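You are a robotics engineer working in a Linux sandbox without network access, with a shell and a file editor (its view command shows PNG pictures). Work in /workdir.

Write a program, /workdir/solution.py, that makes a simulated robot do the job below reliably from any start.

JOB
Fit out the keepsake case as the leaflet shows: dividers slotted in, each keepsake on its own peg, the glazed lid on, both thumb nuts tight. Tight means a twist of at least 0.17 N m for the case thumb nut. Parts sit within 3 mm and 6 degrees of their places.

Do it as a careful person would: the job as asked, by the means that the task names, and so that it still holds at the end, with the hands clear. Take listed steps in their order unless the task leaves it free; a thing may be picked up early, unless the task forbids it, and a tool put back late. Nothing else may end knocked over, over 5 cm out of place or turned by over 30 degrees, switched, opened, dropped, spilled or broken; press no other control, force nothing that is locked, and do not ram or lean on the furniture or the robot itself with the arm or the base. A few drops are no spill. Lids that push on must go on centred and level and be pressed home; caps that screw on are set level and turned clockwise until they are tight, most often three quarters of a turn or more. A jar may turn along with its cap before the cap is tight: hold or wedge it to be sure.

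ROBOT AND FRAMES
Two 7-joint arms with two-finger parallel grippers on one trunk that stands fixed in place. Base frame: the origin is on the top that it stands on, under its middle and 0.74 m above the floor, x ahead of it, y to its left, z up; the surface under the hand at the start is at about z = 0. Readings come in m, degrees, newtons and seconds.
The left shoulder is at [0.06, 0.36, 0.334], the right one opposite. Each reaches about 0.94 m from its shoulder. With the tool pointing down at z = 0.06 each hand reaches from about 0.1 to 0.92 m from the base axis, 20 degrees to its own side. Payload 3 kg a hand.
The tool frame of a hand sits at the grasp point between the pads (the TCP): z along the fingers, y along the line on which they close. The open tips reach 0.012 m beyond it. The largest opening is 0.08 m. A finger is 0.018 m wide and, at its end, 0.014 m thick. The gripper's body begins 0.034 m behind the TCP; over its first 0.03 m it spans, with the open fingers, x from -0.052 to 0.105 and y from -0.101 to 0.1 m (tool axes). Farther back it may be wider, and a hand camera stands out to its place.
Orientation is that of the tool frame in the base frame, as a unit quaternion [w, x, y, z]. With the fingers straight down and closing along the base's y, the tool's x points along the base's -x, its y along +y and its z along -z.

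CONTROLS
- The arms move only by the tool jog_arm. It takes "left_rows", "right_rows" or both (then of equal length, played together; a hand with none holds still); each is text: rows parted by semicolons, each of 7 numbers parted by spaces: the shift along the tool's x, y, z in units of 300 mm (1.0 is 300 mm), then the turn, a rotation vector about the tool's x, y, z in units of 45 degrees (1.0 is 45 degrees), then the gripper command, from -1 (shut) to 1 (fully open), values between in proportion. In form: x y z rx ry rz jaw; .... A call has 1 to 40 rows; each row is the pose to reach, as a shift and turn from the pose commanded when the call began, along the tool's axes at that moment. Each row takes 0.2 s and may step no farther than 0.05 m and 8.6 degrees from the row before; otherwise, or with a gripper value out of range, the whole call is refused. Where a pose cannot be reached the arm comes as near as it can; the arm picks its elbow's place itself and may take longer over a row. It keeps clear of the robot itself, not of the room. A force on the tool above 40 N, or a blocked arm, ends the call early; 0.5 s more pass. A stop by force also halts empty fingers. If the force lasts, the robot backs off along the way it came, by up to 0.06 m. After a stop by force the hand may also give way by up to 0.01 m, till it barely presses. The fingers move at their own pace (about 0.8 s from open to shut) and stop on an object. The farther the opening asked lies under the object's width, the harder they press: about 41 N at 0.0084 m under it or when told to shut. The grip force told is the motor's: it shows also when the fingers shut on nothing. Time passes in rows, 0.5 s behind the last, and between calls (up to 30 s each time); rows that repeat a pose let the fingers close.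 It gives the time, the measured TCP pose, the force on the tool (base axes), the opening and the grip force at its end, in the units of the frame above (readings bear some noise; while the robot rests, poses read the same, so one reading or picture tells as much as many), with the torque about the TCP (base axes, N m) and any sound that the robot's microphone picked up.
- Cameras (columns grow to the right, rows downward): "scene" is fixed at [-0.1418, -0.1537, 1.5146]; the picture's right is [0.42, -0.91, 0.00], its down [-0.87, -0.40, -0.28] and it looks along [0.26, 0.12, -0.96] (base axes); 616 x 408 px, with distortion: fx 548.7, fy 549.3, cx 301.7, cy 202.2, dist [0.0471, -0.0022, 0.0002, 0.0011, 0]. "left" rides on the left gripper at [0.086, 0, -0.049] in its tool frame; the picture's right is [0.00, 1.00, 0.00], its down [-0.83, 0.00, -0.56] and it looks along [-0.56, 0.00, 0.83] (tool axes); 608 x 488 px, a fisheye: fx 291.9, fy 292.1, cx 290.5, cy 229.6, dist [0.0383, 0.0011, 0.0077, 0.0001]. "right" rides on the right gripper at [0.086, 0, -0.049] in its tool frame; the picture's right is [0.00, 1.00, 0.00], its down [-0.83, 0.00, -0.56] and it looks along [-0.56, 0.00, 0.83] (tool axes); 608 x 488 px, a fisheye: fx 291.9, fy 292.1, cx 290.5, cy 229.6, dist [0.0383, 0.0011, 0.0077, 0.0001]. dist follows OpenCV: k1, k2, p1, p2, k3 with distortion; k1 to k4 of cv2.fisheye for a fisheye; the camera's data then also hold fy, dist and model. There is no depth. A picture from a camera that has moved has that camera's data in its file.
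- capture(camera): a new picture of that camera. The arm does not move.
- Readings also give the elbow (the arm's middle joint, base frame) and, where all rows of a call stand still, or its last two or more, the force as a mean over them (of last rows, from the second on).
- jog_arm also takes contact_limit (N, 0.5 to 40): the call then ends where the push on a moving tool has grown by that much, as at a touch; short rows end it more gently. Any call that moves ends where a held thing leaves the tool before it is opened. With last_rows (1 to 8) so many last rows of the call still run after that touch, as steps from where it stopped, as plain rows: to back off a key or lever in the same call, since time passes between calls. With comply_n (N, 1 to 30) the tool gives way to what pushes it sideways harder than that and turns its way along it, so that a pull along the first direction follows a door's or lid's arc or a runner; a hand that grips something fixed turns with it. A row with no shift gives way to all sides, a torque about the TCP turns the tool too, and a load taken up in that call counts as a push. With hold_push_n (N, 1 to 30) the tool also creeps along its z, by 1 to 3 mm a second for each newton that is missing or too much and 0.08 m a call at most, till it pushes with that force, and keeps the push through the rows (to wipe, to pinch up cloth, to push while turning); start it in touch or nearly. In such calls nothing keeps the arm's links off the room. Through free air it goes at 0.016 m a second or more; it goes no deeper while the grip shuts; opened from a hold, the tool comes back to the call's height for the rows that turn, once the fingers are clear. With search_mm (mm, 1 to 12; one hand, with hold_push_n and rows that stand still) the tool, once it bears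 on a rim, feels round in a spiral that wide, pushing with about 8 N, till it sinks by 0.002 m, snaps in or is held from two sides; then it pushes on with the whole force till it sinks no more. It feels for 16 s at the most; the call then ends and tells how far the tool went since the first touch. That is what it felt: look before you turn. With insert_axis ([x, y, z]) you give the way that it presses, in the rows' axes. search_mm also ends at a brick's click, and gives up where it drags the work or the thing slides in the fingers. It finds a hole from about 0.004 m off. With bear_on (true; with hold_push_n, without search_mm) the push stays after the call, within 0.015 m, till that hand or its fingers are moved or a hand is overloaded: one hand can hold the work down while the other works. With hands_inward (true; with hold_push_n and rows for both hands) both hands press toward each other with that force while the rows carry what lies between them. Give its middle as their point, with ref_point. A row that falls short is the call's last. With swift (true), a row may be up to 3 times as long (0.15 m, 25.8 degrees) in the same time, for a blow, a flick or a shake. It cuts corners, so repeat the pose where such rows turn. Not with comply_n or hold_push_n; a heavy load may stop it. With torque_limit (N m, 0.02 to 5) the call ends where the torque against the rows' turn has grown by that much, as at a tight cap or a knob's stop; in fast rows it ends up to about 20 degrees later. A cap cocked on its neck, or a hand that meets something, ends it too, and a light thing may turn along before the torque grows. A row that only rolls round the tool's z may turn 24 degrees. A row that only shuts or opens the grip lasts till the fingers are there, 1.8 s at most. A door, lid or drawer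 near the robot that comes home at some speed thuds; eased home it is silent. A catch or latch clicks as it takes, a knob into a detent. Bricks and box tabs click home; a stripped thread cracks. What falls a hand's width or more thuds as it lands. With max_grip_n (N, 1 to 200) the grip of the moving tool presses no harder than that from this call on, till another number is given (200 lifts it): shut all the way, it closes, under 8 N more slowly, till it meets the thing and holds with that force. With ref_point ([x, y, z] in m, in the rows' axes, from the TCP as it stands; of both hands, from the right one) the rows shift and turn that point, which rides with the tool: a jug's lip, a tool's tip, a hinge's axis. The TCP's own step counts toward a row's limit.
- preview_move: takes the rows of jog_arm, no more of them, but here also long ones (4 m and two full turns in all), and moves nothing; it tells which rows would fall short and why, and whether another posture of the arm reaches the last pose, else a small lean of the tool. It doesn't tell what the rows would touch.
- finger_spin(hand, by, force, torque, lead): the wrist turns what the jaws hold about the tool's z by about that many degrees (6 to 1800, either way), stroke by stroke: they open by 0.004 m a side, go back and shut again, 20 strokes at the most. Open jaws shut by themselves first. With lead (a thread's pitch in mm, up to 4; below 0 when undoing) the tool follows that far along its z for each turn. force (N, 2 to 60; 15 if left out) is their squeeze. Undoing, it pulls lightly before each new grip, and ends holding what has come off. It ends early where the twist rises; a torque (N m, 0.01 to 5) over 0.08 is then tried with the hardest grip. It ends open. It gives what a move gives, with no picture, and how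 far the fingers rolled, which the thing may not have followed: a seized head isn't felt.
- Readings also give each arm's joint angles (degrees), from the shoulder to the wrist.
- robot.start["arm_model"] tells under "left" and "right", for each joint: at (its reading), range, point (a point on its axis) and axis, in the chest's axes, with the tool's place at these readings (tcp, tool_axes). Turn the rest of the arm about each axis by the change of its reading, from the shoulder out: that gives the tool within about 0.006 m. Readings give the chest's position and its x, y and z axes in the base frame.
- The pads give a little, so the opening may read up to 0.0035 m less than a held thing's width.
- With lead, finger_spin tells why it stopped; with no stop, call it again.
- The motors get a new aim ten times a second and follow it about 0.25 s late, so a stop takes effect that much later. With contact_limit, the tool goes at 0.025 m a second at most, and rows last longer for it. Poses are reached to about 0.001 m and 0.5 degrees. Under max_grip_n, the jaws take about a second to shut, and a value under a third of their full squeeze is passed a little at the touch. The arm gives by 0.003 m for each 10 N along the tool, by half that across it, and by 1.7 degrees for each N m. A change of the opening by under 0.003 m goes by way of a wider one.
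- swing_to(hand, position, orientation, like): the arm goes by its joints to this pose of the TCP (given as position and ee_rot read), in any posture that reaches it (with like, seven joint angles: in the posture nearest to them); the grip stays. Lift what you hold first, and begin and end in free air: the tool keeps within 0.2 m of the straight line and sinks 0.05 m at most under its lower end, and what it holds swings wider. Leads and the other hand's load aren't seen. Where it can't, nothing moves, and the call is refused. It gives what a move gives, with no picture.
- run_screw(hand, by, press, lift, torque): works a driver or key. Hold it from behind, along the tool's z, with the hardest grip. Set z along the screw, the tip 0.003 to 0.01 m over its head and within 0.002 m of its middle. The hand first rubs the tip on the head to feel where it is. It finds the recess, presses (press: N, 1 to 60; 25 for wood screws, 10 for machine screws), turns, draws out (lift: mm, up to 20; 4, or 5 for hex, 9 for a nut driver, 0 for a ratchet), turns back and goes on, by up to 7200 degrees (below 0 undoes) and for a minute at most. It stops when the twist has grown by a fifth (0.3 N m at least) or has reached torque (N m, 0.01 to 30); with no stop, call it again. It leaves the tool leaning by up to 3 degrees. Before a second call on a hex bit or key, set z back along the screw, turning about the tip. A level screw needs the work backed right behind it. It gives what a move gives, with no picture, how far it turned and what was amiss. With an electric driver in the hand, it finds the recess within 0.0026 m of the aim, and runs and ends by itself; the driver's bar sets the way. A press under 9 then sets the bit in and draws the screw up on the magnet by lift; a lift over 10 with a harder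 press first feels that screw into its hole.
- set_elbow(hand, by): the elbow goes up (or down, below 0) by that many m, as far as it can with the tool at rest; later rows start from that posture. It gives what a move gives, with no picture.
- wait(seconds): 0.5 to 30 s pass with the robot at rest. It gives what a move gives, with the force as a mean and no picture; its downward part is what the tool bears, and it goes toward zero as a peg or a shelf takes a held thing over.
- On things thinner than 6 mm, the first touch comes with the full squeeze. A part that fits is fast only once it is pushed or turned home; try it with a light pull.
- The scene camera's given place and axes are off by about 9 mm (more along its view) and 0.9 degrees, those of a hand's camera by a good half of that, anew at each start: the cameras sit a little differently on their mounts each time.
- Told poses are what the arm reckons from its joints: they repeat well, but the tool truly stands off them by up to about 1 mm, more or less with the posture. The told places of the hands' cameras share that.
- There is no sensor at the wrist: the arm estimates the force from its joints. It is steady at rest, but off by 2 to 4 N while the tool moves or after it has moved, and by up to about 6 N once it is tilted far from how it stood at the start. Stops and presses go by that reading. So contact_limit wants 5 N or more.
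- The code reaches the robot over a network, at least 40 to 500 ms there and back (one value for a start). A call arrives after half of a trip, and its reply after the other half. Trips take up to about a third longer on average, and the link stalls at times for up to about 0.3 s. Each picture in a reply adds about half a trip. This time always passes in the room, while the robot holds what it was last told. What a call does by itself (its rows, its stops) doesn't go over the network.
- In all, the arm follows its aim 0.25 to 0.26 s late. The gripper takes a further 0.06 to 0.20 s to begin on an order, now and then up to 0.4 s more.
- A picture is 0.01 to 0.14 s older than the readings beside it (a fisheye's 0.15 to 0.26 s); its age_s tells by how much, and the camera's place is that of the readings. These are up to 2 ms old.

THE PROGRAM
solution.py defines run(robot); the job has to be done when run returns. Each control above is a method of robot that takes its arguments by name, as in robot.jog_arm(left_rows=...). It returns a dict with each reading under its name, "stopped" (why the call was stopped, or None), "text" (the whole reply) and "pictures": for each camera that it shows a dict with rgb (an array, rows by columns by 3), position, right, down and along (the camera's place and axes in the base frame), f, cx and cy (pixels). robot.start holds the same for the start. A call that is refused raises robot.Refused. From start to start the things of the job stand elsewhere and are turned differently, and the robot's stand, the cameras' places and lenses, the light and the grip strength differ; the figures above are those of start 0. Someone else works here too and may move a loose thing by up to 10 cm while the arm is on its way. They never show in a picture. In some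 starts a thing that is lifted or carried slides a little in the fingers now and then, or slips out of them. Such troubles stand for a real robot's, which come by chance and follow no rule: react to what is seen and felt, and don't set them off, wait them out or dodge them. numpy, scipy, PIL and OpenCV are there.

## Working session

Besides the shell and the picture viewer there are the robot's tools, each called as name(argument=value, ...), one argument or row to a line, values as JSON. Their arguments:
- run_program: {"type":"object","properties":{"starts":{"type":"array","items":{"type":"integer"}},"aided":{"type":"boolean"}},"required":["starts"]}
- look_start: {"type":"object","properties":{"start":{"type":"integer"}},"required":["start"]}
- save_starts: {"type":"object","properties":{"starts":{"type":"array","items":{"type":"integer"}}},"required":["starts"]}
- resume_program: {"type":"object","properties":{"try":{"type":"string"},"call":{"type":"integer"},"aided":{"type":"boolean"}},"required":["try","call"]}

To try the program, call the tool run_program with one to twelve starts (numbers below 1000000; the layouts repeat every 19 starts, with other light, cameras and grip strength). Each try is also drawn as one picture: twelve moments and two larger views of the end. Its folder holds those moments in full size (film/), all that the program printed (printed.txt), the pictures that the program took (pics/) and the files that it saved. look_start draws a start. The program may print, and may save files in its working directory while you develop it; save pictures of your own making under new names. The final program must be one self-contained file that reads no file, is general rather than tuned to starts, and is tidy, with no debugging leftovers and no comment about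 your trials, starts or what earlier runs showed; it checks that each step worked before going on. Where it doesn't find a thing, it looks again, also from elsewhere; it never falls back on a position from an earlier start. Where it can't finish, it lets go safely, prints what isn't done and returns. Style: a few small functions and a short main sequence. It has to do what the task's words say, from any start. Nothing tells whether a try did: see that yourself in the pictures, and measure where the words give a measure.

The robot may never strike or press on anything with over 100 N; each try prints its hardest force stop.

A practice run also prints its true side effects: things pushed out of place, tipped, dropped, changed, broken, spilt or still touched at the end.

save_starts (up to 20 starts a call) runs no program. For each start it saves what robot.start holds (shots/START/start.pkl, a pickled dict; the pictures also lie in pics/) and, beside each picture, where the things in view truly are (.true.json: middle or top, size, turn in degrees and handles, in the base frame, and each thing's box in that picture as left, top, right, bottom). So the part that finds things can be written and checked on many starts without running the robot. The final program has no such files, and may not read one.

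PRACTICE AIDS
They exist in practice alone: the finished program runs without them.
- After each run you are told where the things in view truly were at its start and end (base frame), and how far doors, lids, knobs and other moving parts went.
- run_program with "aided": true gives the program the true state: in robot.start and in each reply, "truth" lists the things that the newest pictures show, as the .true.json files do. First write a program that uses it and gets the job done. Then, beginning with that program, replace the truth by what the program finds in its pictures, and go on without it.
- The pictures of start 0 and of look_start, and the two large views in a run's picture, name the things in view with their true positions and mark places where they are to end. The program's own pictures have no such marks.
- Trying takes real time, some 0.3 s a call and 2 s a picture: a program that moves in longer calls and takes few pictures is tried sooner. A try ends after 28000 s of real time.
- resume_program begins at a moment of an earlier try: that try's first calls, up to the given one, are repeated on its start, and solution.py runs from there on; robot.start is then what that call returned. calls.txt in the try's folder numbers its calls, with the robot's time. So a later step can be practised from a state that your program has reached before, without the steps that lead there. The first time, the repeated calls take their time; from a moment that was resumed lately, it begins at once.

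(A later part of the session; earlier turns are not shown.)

```bash
cd /workdir/dev; ls -la
```

```text
total 184
drwxr-xr-x 2 agent agent 4096 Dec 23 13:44 .
drwxr-xr-x 7 agent agent 4096 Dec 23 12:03 ..
-rw-r--r-- 1 agent agent 2573 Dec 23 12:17 base.py
-rw-r--r-- 1 agent agent  320 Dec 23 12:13 cal0.npy
-rw-r--r-- 1 agent agent 1957 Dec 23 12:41 devlib.py
-rw-r--r-- 1 agent agent 1261 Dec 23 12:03 e1.py
-rw-r--r-- 1 agent agent 1989 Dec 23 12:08 e2.py
-rw-r--r-- 1 agent agent 1686 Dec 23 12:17 e3.py
-rw-r--r-- 1 agent agent  852 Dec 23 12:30 e4.py
-rw-r--r-- 1 agent agent 1675 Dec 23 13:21 hook.py
-rw-r--r-- 1 agent agent 2535 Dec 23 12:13 m1.py
-rw-r--r-- 1 agent agent 1412 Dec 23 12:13 m2.py
-rw-r--r-- 1 agent agent  799 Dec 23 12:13 m3.py
-rw-r--r-- 1 agent agent 1207 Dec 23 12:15 m4.py
-rw-r--r-- 1 agent agent  924 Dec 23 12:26 m5.py
-rw-r--r-- 1 agent agent 1418 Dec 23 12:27 m6.py
-rwxr-xr-x 1 agent agent  207 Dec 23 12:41 mk.sh
-rw-r--r-- 1 agent agent 8392 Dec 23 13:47 p1_geom.py
-rw-r--r-- 1 agent agent 7381 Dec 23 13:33 p2_view.py
-rw-r--r-- 1 agent agent 4514 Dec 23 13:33 p3_arm.py
-rw-r--r-- 1 agent agent 4927 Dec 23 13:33 p4_bench.py
-rwxr-xr-x 1 agent agent  197 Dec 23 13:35 pr.sh
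-rw-r--r-- 1 agent agent 3779 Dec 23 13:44 prof.py
-rw-r--r-- 1 agent agent  216 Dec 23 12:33 show.py
-rw-r--r-- 1 agent agent  827 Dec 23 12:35 t1.py
-rw-r--r-- 1 agent agent 1154 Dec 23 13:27 t2.py
-rw-r--r-- 1 agent agent  852 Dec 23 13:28 t3.py
-rw-r--r-- 1 agent agent  682 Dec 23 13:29 t4.py
-rw-r--r-- 1 agent agent 1160 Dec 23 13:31 t5.py
-rw-r--r-- 1 agent agent  528 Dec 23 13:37 t6.py
-rw-r--r-- 1 agent agent 4007 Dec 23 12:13 vis.py
-rw-r--r-- 1 agent agent 3446 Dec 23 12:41 x1.py
-rw-r--r-- 1 agent agent 1014 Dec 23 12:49 x2.py
-rw-r--r-- 1 agent agent 1727 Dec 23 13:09 x3.py
-rw-r--r-- 1 agent agent 3446 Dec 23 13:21 x4.py
-rw-r--r-- 1 agent agent  509 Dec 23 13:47 x5.py
-rw-r--r-- 1 agent agent 4343 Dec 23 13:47 x5lib.py
-rw-r--r-- 1 agent agent  848 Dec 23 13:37 x6.py
-rw-r--r-- 1 agent agent 1034 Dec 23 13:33 xbase.py
```

```bash
cd /workdir/dev; cat p1_geom.py p2_view.py
```

```text
"""Fit out the keepsake case: dividers, keepsakes, lid and thumb nuts, in the leaflet's order.

Lengths are in metres and angles in degrees. A frame is a 4 x 4 matrix; a part's frame sits in the
middle of its underside, with z up. A stance is a tool pose as x, y, z, yaw, pitch, roll, where
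all angles zero means fingers down and the camera on the robot's side.
"""
import itertools
from collections import namedtuple

import cv2
import numpy as np
from scipy.ndimage import gaussian_filter1d
from scipy.spatial.transform import Rotation

MM = 0.001
UP = np.array([0.0, 0.0, 1.0])
SPOKES = np.array([[np.cos(angle), np.sin(angle), 0] for angle in np.radians(np.arange(0, 360, 6))])


class Trouble(Exception):
    """A step did not work out."""


# ---------------------------------------------------------------- frames

def frame(x=0.0, y=0.0, z=0.0, yaw=0.0, pitch=0.0, roll=0.0):
    result = np.eye(4)
    result[:3, :3] = Rotation.from_euler("ZYX", [yaw, pitch, roll], degrees=True).as_matrix()
    result[:3, 3] = x, y, z
    return result


def inverse(of):
    return np.linalg.inv(of)


def apply(of, points):
    return np.asarray(points, float) @ of[:3, :3].T + of[:3, 3]


def unit(vectors):
    return vectors / (np.linalg.norm(vectors, axis=-1, keepdims=True) + 1e-12)


def heading(of, axis=0):
    return np.degrees(np.arctan2(of[1, axis], of[0, axis]))


def lean(of):
    return np.degrees(np.arccos(np.clip(of[2, 2], -1, 1)))


def wrap(angle, period=360):
    return (angle + period / 2) % period - period / 2


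def level(of, z):
    return frame(*of[:2, 3], z, heading(of))


FINGERS_DOWN = frame(pitch=180)


def tool_frame(stance):
    return frame(*stance) @ FINGERS_DOWN


def stance_of(tool, near_yaw=0.0):
    yaw, pitch, roll = Rotation.from_matrix((tool @ FINGERS_DOWN)[:3, :3]).as_euler("ZYX", degrees=True)
    return np.array([*tool[:3, 3], near_yaw + wrap(yaw - near_yaw), pitch, roll])


# ---------------------------------------------------------------- shapes (sizes given in mm)

class Block:
    """A box with boxes cut out of it; each is (middle x, middle y, length, width, bottom, top)."""

    def __init__(self, box, *cuts):
        boxes = np.array([box, *cuts], float) * MM
        self.middles = np.c_[boxes[:, :2], boxes[:, 4:].mean(1)]
        self.halves = np.c_[boxes[:, 2:4], boxes[:, 5] - boxes[:, 4]] / 2
        self.points, self.tangents = self._creases()

    def distance(self, points):
        """Roughly how far points are outside; below zero inside."""
        each = [np.max(np.abs(points - middle) - half, axis=-1) for middle, half in zip(self.middles, self.halves)]
        return np.max([each[0], *(-cut for cut in each[1:])], axis=0)

    def edges(self, eye):
        return self.points, self.tangents

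    def skin(self, spacing=0.005):
        """Points on the faces of the uncut box."""
        middle, half = self.middles[0], self.halves[0]
        steps = np.array(list(itertools.product(*(np.linspace(-1, 1, int(2 * h / spacing) + 2) for h in half))))
        return middle + half * steps[np.abs(steps).max(1) == 1]

    def _creases(self):
        points, tangents = [], []
        signs = np.array(list(itertools.product((-1, 1), repeat=2)))
        for (middle, half), axis, sign in itertools.product(zip(self.middles, self.halves), range(3), signs):
            along, *across = np.roll(np.eye(3), -axis, axis=0)
            count = int(np.clip(half[axis] / (2.5 * MM), 5, 40))
            line = middle + (np.linspace(-1, 1, 2 * count + 1)[1::2, None] * along + sign @ across) * half
            solid = (self.distance(line[:, None] + signs @ across * 0.1 * MM) < 0).sum(1)
            points.extend(line[solid % 2 == 1])
            tangents.extend([along] * np.sum(solid % 2))
        return np.array(points), np.array(tangents)


class Turned:
    """A solid of revolution; its profile is a row of (radius, height) from the foot up."""

    def __init__(self, *profile):
        self.radii, self.heights = np.array(profile, float).T * MM
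        self.height, self.radius = self.heights[-1], self.radii.max()

    def radius_at(self, height):
        return np.interp(height, self.heights, self.radii)

    def distance(self, points):
        height = points[..., 2]
        aside = np.hypot(points[..., 0], points[..., 1]) - self.radius_at(height)
        return np.max([aside, -height, height - self.height], axis=0)

    def skin(self):
        return np.vstack([radius * SPOKES[::5] + height * UP for radius, height in zip(self.radii, self.heights)])

    def edges(self, eye):
        """Points on the outline as seen from eye, with the outline's direction."""
        points = [radius * SPOKES + height * UP for radius, height in zip(self.radii, self.heights)]
        tangents = [np.cross(UP, SPOKES)] * len(points)
        for low, high in itertools.pairwise(np.c_[self.radii, self.heights]):
            flare, rise = high - low
            grazing = (low[0] + flare * (eye[2] - low[1]) / rise) / (np.hypot(*eye[:2]) + 1e-9)
            for side in (-1, 1) if abs(grazing) < 1 else ():
                angle = np.arctan2(eye[1], eye[0]) + side * np.arccos(grazing)
                plane = np.array([[np.cos(angle), np.sin(angle), 0], UP])
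                share = np.linspace(0, 1, int(np.hypot(flare, rise) / MM) + 2)[1:-1, None]
                points.append((low + share * (high - low)) @ plane)
                tangents.append(np.tile(unit((high - low) @ plane), (len(share), 1)))
        points, tangents = np.vstack(points), np.vstack(tangents)
        behind = ~blocked(self, points, 2 * points - eye, 0.04)
        return points[behind], tangents[behind]


class Assembly:
    """Shapes that belong together, each with its frame."""

    def __init__(self, *members):
        self.members = members

    def distance(self, points):
        return np.min([shape.distance(apply(inverse(pose), points)) for shape, pose in self.members], axis=0)

    def edges(self, eye):
        each = [(pose, *shape.edges(apply(inverse(pose), eye))) for shape, pose in self.members]
        return (np.vstack([apply(pose, points) for pose, points, _ in each]),
                np.vstack([tangents @ pose[:3, :3].T for pose, _, tangents in each]))


def blocked(shape, points, eye, length=0.1):
    """Whether shape stands in the first stretch of the way from each point to eye."""
    way = length * np.linspace(0.1, 1, 48)[:, None] ** 2
    return shape.distance(points[:, None] + unit(eye - points)[:, None] * way).min(1) < -0.1 * MM


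MAT_Z = 0.009
FLOOR, RIM, PEG_TOP, STUD_TOP, STUD_X = 0.008, 0.049, 0.0155, 0.073, 0.133
DIVIDER_HEIGHT, LID_HEIGHT, CELL = 0.026, 0.016, 0.062
CASE = Block((0, 0, 288, 148, 0, 49), (0, 0, 244, 120, 8, 100))
LONG_DIVIDER = Block((0, 0, 249, 4, 0, 26), *[(x, 0, 4.8, 5, 12.7, 27) for x in (-62, 0, 62)])
SHORT_DIVIDER = Block((0, 0, 124.8, 4, 0, 26), (0, 0, 4.8, 5, -1, 13.3))
LID = Block((0, 0, 288, 148, 0, 16), (0, 0, 244, 116, -40, 56))
STUDS = Assembly(*[(Turned((3, 49), (3, 73)), frame(x)) for x in (-STUD_X, STUD_X)])
MAT = Block((0, 0, 350, 700, 0, 9))
LEAFLET = Block((100, 0, 200, 420, 0, 323))
ARM_BASE = Assembly((Turned((78, 0), (72, 140), (65, 200), (65, 420)), frame()),
                    (Block((-80, 0, 150, 190, 0, 120)), frame()))
MAST = Assembly((Turned((52, 0), (52, 30), (25, 31), (25, 600)), frame(-0.02)), (Block((-20, 0, 120, 50, 0, 115)), frame()))
SHAPES = {
    "urchin shell": Turned((8.5, 0), (13.5, 3.4), (15, 7), (15, 11.3), (13.3, 16.4), (9.2, 19.7), (3, 22)),
    "pine cone": Turned((7, 0), (11, 4.7), (13.4, 13.6), (12.4, 21.2), (8.1, 30), (3.1, 37)),
    "thread reel": Turned((12.3, 0), (13, 0.7), (13, 3), (11.7, 3.4), (11.7, 28.6), (13, 29), (13, 31.3), (12.3, 32)),
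    "table bell": Turned((13.7, 0), (14, 1.2), (11.2, 4.5), (9.8, 17.5), (3, 23.5), (2.8, 29), (4.6, 31.1), (1.8, 36)),
    "bottle cork": Turned((11.9, 0), (10.4, 18.1), (13.4, 20.9), (13.6, 29.3), (7.8, 35)),
    "chess pawn": Turned((12.3, 0), (12.9, 6.5), (7.5, 10.5), (4.8, 22), (9.8, 23.3), (5.4, 24.5), (8.1, 30.5), (7.2, 35.5), (2.5, 38)),
    "toy lighthouse": Turned((12.3, 0), (8.6, 25.5), (10.5, 25.8), (10.5, 27), (6.4, 27.2), (7.1, 31.8), (0.7, 38)),
    "painted egg": Turned((5.9, 0), (10.4, 3.5), (12.4, 8.2), (13.2, 14.8), (12.3, 21.3), (9.7, 27.8), (5.7, 32.6), (1, 35)),
    "thumb nut": Turned((11.5, 0), (12.3, 0.8), (12.3, 9.2), (11.5, 10)),
}


# ---------------------------------------------------------------- pictures

CAMERA_MOUNT = frame(0.086, 0, -0.049) @ frame(pitch=-34.2) @ frame(yaw=90)


def finger_thickness(z):
    """A finger's thickness at a place along the tool's z."""
    return np.interp(z, [-0.021, -0.005], [0.0236, 0.013])


class View:
    """A picture of a hand's fisheye camera; error is how the camera really sits on its mount."""

    def __init__(self, picture, gap, error):
        self.image = picture["rgb"].astype(np.float32)
        self.focal = np.array([picture["f"], picture["fy"]])
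        self.centre = np.array([picture["cx"], picture["cy"]])
        self.lens = [*picture["dist"][::-1], 1.0]
        self.told = frame(*picture["position"])
        self.told[:3, :3] = Rotation.from_matrix(np.c_[picture["right"], picture["down"], picture["along"]]).as_matrix()
        self.tool = self.told @ inverse(CAMERA_MOUNT)
        self.camera = self.told @ error
        self.gap = gap

    def project(self, points):
        local = apply(inverse(self.camera), points)
        aside = np.hypot(local[..., 0], local[..., 1]) + 1e-12
        angle = np.arctan2(aside, local[..., 2])
        return local[..., :2] * (angle * np.polyval(self.lens, angle ** 2) / aside)[..., None] * self.focal + self.centre

    def sees(self, points):
        """Whether points are in the picture and not behind the hand itself."""
        pixels = self.project(points)
        seen = np.all((pixels > 4) & (pixels < np.array(self.image.shape[1::-1]) - 5), axis=-1)
        seen &= np.linalg.norm((pixels - self.centre) / self.focal, axis=-1) < 1.08
        eye = apply(inverse(self.tool), self.camera[:3, 3])
        way = apply(inverse(self.tool), points) - eye
        for x in (-0.009, -0.003, 0.003, 0.009):
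            share = (x - eye[0]) / np.minimum(way[..., 0], -1e-9)
            out, z = np.abs(eye[1] + share * way[..., 1]) - self.gap / 2, eye[2] + share * way[..., 2]
            finger = (out > -MM) & (out < finger_thickness(z) + 3 * MM) & (z < 0.013)
            seen &= ~((share < 1) & (finger | (z < -0.031)))
        return seen


def sample(image, pixels):
    flat = pixels.reshape(-1, pixels.shape[-2], 2).astype(np.float32)
    return cv2.remap(image, flat, None, cv2.INTER_LINEAR).reshape(pixels.shape[:-1] + image.shape[2:])


# ---------------------------------------------------------------- fitting shapes to edges

Fit = namedtuple("Fit", "pose support count")
SCAN = np.arange(-24, 24.1, 0.25)


def edge_scan(shape, pose, view, in_front=()):
    """The shape's visible edge points, their picture normals, and the edge strength along those."""
    eye = apply(inverse(pose), view.camera[:3, 3])
    points, tangents = shape.edges(eye)
    seen = view.sees(apply(pose, points))
    seen[seen] = ~blocked(shape, points[seen], eye)
    for other, other_pose in in_front:
        into = inverse(other_pose) @ pose
        seen[seen] = ~blocked(other, apply(into, points[seen]), apply(into, eye), 0.15)
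    points, tangents = points[seen], tangents[seen]
    if len(points) < 3:
        return np.zeros((0, 3)), np.zeros((0, 2)), np.zeros((0, len(SCAN)))
    pixels = view.project(apply(pose, points))
    along = unit(view.project(apply(pose, points + 0.1 * MM * tangents)) - pixels)
    normals = along[:, ::-1] * [-1, 1]
    line = pixels[:, None] + SCAN[:, None] * normals[:, None]
    colours = np.mean([sample(view.image, line + shift * along[:, None]) for shift in (-1, 0, 1)], axis=0)
    return points, normals, 4 * np.linalg.norm(gaussian_filter1d(colours, 2.5, axis=1, order=1), axis=2)


def scan_index(offsets):
    return np.clip(np.rint((offsets - SCAN[0]) * 4).astype(int), 2, len(SCAN) - 3)


def best_step(slopes, strength, now, reach):
    """The change of parameters that puts most points on edges, by a search that narrows down."""
    chance, rows, step = np.random.default_rng(0), np.arange(len(slopes)), np.zeros(len(now))
    for spread in np.geomspace(reach / 2, 0.4, 8):
        score = gaussian_filter1d(strength / (strength + 8), 4 * min(spread / 3, 1.2), axis=1)
        scatter = np.linalg.inv(slopes.T @ slopes / (len(rows) * spread ** 2) + np.eye(len(now)))
        tries = np.vstack([step, chance.multivariate_normal(step, scatter, 500)])
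        merit = score[rows, scan_index(tries @ slopes.T)].mean(1) - 0.002 * np.sum((now + tries) ** 2, axis=1)
        step = tries[np.argsort(-merit)[:4]].mean(0)
    return step


def nearest_edges(strength, offsets):
    """The edge next to each offset, to a fraction of a pixel, and whether there is one."""
    rows = np.arange(len(offsets))
    peaks = (strength >= np.roll(strength, 1, 1)) & (strength >= np.roll(strength, -1, 1))
    at = scan_index(SCAN[np.argmax(peaks * strength * np.exp(-0.5 * (SCAN - offsets[:, None]) ** 2), axis=1)])
    before, peak, after = (strength[rows, at + shift] for shift in (-1, 0, 1))
    found = SCAN[at] + 0.125 * np.clip((after - before) / (2 * peak - before - after + 1e-9), -1, 1)
    return found, (peak > 3) & (np.abs(found - offsets) < 2)


def fit_edges(shape, views, pose_in, spread, reaches, in_front=()):
    """Parameters that lay the shape's edges on those in the views; pose_in(view, parameters) places it."""
    spread = np.array(spread, float)
    now, probes = np.zeros(len(spread)), np.eye(len(spread)) * 1e-3
    for reach in reaches:
        slopes, strength = [], []
        for view in views:
            points, normals, scan = edge_scan(shape, pose_in(view, now * spread), view, in_front)
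            base, *moved = (view.project(apply(pose_in(view, (now + probe) * spread), points)) for probe in (0, *probes))
            slopes.append(np.sum((np.array(moved) - base) * normals, axis=2).T / 1e-3)
            strength.append(scan)
        slopes, strength = np.vstack(slopes), np.vstack(strength)
        if len(slopes) < 12:
            return now * spread, 0.0, 0
        step = best_step(slopes, strength, now, reach) if reach > 1 else 0 * now
        for _ in range(6):
            found, there = nearest_edges(strength, slopes @ step)
            weights = there / (1 + ((found - slopes @ step) / 0.5) ** 2)
            step = np.linalg.solve(slopes.T * weights @ slopes + np.eye(len(now)), slopes.T @ (weights * found) - now)
        now += step
    return now * spread, np.mean(there & (np.abs(found - slopes @ step) < 1)), len(slopes)


def fit(shape, guess, views, shift_mm, turn_deg, reaches=(8, 3, 1), in_front=(), about=0.0):
    """Refine a pose that is known to within shift_mm along its axes and turn_deg about them."""
    def pose_in(_, p):
        return guess @ frame(z=about) @ frame(*p[:3], *p[:2:-1]) @ frame(z=-about)

    spread = np.r_[np.broadcast_to(shift_mm, 3) * MM, np.broadcast_to(turn_deg, 3)]
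    found, support, count = fit_edges(shape, views, pose_in, spread, reaches, in_front)
    return Fit(pose_in(None, found), support, count)


def fit_mount(views, case):
    """The camera's error on its mount and the case's pose, from uncorrected views of the case."""
    def pose_in(view, p):
        return view.told @ inverse(view.told @ frame(*p[:6])) @ case @ frame(*p[6:])

    spread = [6 * MM] * 3 + [0.8] * 3 + [6 * MM, 6 * MM, 0.2 * MM, 2]
    found, support, count = fit_edges(CASE, views, pose_in, spread, (20, 10, 4, 1, 1))
    return frame(*found[:6]), Fit(case @ frame(*found[6:]), support, count)
```

```bash
cd /workdir/dev; cat p3_arm.py p4_bench.py
```

```text
# ---------------------------------------------------------------- arms

OPEN = 0.08
SLACK = np.array([0.5 * MM] * 3 + [0.3] * 3)


def rows_between(stances, step, turn):
    """Stances along straight lines through the given ones, no farther apart than step and turn."""
    rows = []
    for start, end in itertools.pairwise(np.array(stances, float)):
        count = np.ceil(max(np.linalg.norm((end - start)[:3]) / step, np.abs(end - start)[3:].sum() / turn) - 1e-6)
        rows.extend(np.linspace(start, end, int(count) + 1)[1:])
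    return rows or [stances[-1]]


def raised(stance, by):
    return stance + [0, 0, by, 0, 0, 0]


class Arm:
    """One arm. Its measured stance (at) stays within SLACK of the one last asked for (aim)."""

    def __init__(self, robot, side):
        self.robot, self.side = robot, side
        self.sign = 1 if side == "left" else -1
        self.shoulder = np.array(robot.start["arm_model"][side]["point"][0][:2])
        self.gap, self.mount = OPEN, np.eye(4)
        self.read(robot.start)
        self.aim = self.at

    def read(self, reply):
        w, *xyz = reply[self.side + "_ee_rot"]
        self.tool = frame(*reply[self.side + "_position"])
        self.tool[:3, :3] = Rotation.from_quat([*xyz, w]).as_matrix()
        self.at = self.stance(self.tool)
        self.opening = reply[self.side + "_opening"]
        self.force = np.array(reply[self.side + "_contact_force"])
        return reply

    def polar(self, point):
        x, y = point[:2] - self.shoulder
        return np.array([np.hypot(x, y), np.degrees(np.arctan2(y, x))])

    def easy_yaw(self, point):
        """The yaw at which the wrist is in the middle of its range."""
        return self.polar(point)[1] - 45 * self.sign

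    def stance(self, tool):
        return stance_of(tool, self.easy_yaw(tool[:3, 3]))

    def strain(self, stance):
        """A cost for how near a stance is to the limits of reach and of the wrist."""
        wrist = apply(tool_frame(stance), [0, 0, -0.21])
        radius, twist = self.polar(wrist)[0], abs(stance[3] - self.easy_yaw(stance))
        if twist > 152 or not 0.24 < radius < 0.82:
            return np.inf
        return (twist / 110) ** 4 + 30 * max(0, 0.32 - radius, radius - 0.7)

    def text(self, rows):
        moves = [inverse(tool_frame(self.aim)) @ tool_frame(row) for row in rows]
        numbers = [(*move[:3, 3] / 0.3, *Rotation.from_matrix(move[:3, :3]).as_rotvec(degrees=True) / 45,
                    2 * self.gap / OPEN - 1) for move in moves]
        return {self.side + "_rows": "; ".join(" ".join(f"{value:.6f}" for value in row) for row in numbers)}

    def jog(self, rows, **options):
        """Play rows; tells whether they all ran."""
        for first in range(0, len(rows), 40):
            chunk = rows[first:first + 40]
            stopped = self.read(self.robot.jog_arm(**self.text(chunk), **options))["stopped"]
            astray = np.any(np.abs(self.at - chunk[-1]) > 16 * SLACK)
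            self.aim = self.at if stopped or astray or "hold_push_n" in options else chunk[-1]
            if stopped or astray:
                return False
        return True

    def move(self, *stances, step=0.04, turn=8.0, **options):
        """Go in straight lines through free air."""
        if not self.jog(rows_between([self.aim, *stances], step, turn), **options):
            raise Trouble(f"the {self.side} hand did not get through")
        self.aim = self.at + np.clip(self.aim - self.at, -SLACK, SLACK)

    def arc(self, start, end):
        """Stances from start to end that swing round the shoulder."""
        ends = [np.r_[self.polar(stance), stance[2:]] for stance in (start, end)]
        count = int(np.linalg.norm((end - start)[:3]) / 0.038) + 2
        return [np.r_[self.shoulder + apply(frame(yaw=azimuth), [radius, 0, 0])[:2], rest]
                for radius, azimuth, *rest in np.linspace(*ends, count)]

    def reaches(self, stances):
        rows = rows_between([self.aim, *stances], 0.04, 12)
        rows = [rows[index] for index in np.unique(np.linspace(0, len(rows) - 1, 40).round().astype(int))]
        return "every row is in reach" in self.robot.preview_move(**self.text(rows))

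    def grip(self, gap, force=200):
        self.gap = float(np.clip(gap, 0, OPEN))
        self.jog([self.aim] * 3, max_grip_n=force)

    def look(self):
        self.read(self.robot.wait(seconds=0.5))
        return View(self.robot.capture(camera=self.side)["pictures"][self.side], self.opening, self.mount)


# ---------------------------------------------------------------- the bench and the room on it

HAND_BODY = np.vstack([Block(box).skin(spacing * MM) for *box, spacing in [
    (0, 0, 26, 202, -35, -34, 5), (0, 0, 48, 202, -105, -45, 12), (19, 0, 142, 36, -40, -39, 6),
    (26, 0, 158, 36, -100, -55, 12), (0, 0, 110, 110, -260, -105, 25)]])
Move = namedtuple("Move", "cost arm stances plan")


def hand_points(gap):
    fingers = [(x, side * (gap / 2 + out * finger_thickness(z)), z) for z in np.linspace(-0.033, 0.012, 16)
               for x in (-0.009, 0, 0.009) for side in (-1, 1) for out in (0, 0.5, 1)]
    return np.vstack([fingers, HAND_BODY])


class Thing:
    """A loose thing; its pose is None while nobody knows where it is."""

    def __init__(self, name, shape, seat=None):
        self.name, self.shape, self.seat = name, shape, seat
        self.pose, self.seated = None, False


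class Bench:
    """Both arms and all that stands on the table. One arm works at a time; the other is parked."""

    def __init__(self, robot, parts):
        self.robot, self.parts = robot, parts
        self.arms = [Arm(robot, "right"), Arm(robot, "left")]
        self.case, self.mat = Thing("case", CASE), None
        self.fixtures = [(MAST, frame()), *[(ARM_BASE, frame(*arm.shoulder)) for arm in self.arms]]
        self.load, self.in_hand = None, None

    def place_case(self, pose):
        self.case.pose = pose
        for part in self.parts:
            if part.seated:
                part.pose = pose @ part.seat

    def obstacles(self, without=None):
        things = [thing for thing in (self.case, *self.parts) if thing.pose is not None]
        studs = [] if self.case.pose is None else [(STUDS, self.case.pose)]
        return self.fixtures + studs + [(thing.shape, thing.pose) for thing in things if thing not in (without, self.load)]

    def ground(self, points):
        """The height of the mat or the table under points."""
        if self.mat is None:
            return MAT_Z
        return MAT_Z * np.all(np.abs(apply(inverse(self.mat), points)[..., :2]) < MAT.halves[0, :2], axis=-1)

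    def room(self, points, without=None):
        """How far points stay from all that stands about; below zero if they touch it or the ground."""
        if np.any(points[:, 2] < self.ground(points) + 0.4 * MM):
            return -1.0
        return min(shape.distance(apply(inverse(pose), points)).min() for shape, pose in self.obstacles(without))

    def route(self, arm, stance):
        """The lowest roomy way for the hand and its load to go up, over, and down to stance."""
        points = hand_points(arm.gap)[::2]
        if self.load:
            points = np.vstack([points, apply(self.in_hand, self.load.shape.skin())])
        ways = []
        for height, turn_first in itertools.product((0.12, 0.16, 0.22, 0.29, 0.36), (None, True, False)):
            start, end = (raised(at, max(0, height - at[2])) for at in (arm.aim, stance))
            bend = start if turn_first is None else np.r_[start[:3], end[3:]] if turn_first else np.r_[end[:3], start[3:]]
            way = arm.arc(start, bend) + arm.arc(bend, end)
            passed = np.vstack([apply(tool_frame(row), points) for row in rows_between(way, 0.05, 15)])
            ways.append((self.room(passed), way + [stance]))
            if ways[-1][0] > 0.015:
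                break
        return max(ways, key=lambda way: way[0])[1]

    def travel(self, stance):
        self.arm.move(*self.route(self.arm, stance))

    def park(self):
        self.travel(np.array([0.40, 0.55 * self.arm.sign, 0.38, 0, 0, 0]))

    def use(self, arm):
        if arm is not self.arm:
            self.park()
            self.arm = arm

    def choose(self, options, arms=None):
        """Of options (cost, tool frames to pass, plan), go to the start of the best one that an arm can do."""
        moves = []
        for (cost, tools, plan), arm in itertools.product(options, arms or self.arms):
            stances = [arm.stance(tool) for tool in tools]
            strain = max(arm.strain(stance) for stance in stances)
            moves.append(Move(cost + strain + 0.7 * (arm is not self.arm), arm, stances, plan))
        for move in sorted((move for move in moves if move.cost < 50), key=lambda move: move.cost)[:40]:
            self.use(move.arm)
            route = self.route(move.arm, move.stances[0])
            if move.arm.reaches(route + move.stances):
                move.arm.move(*route)
                return move
        raise Trouble("no hand finds room to get there")

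    def cramp(self, tools, gap, without=None, least=MM):
        """A cost for how tight it gets for the hand at these tool frames."""
        points = hand_points(gap)
        room = self.room(np.vstack([apply(tool, points) for tool in tools]), without)
        return 4 * np.exp(-room / 0.006) if room > least else np.inf
```

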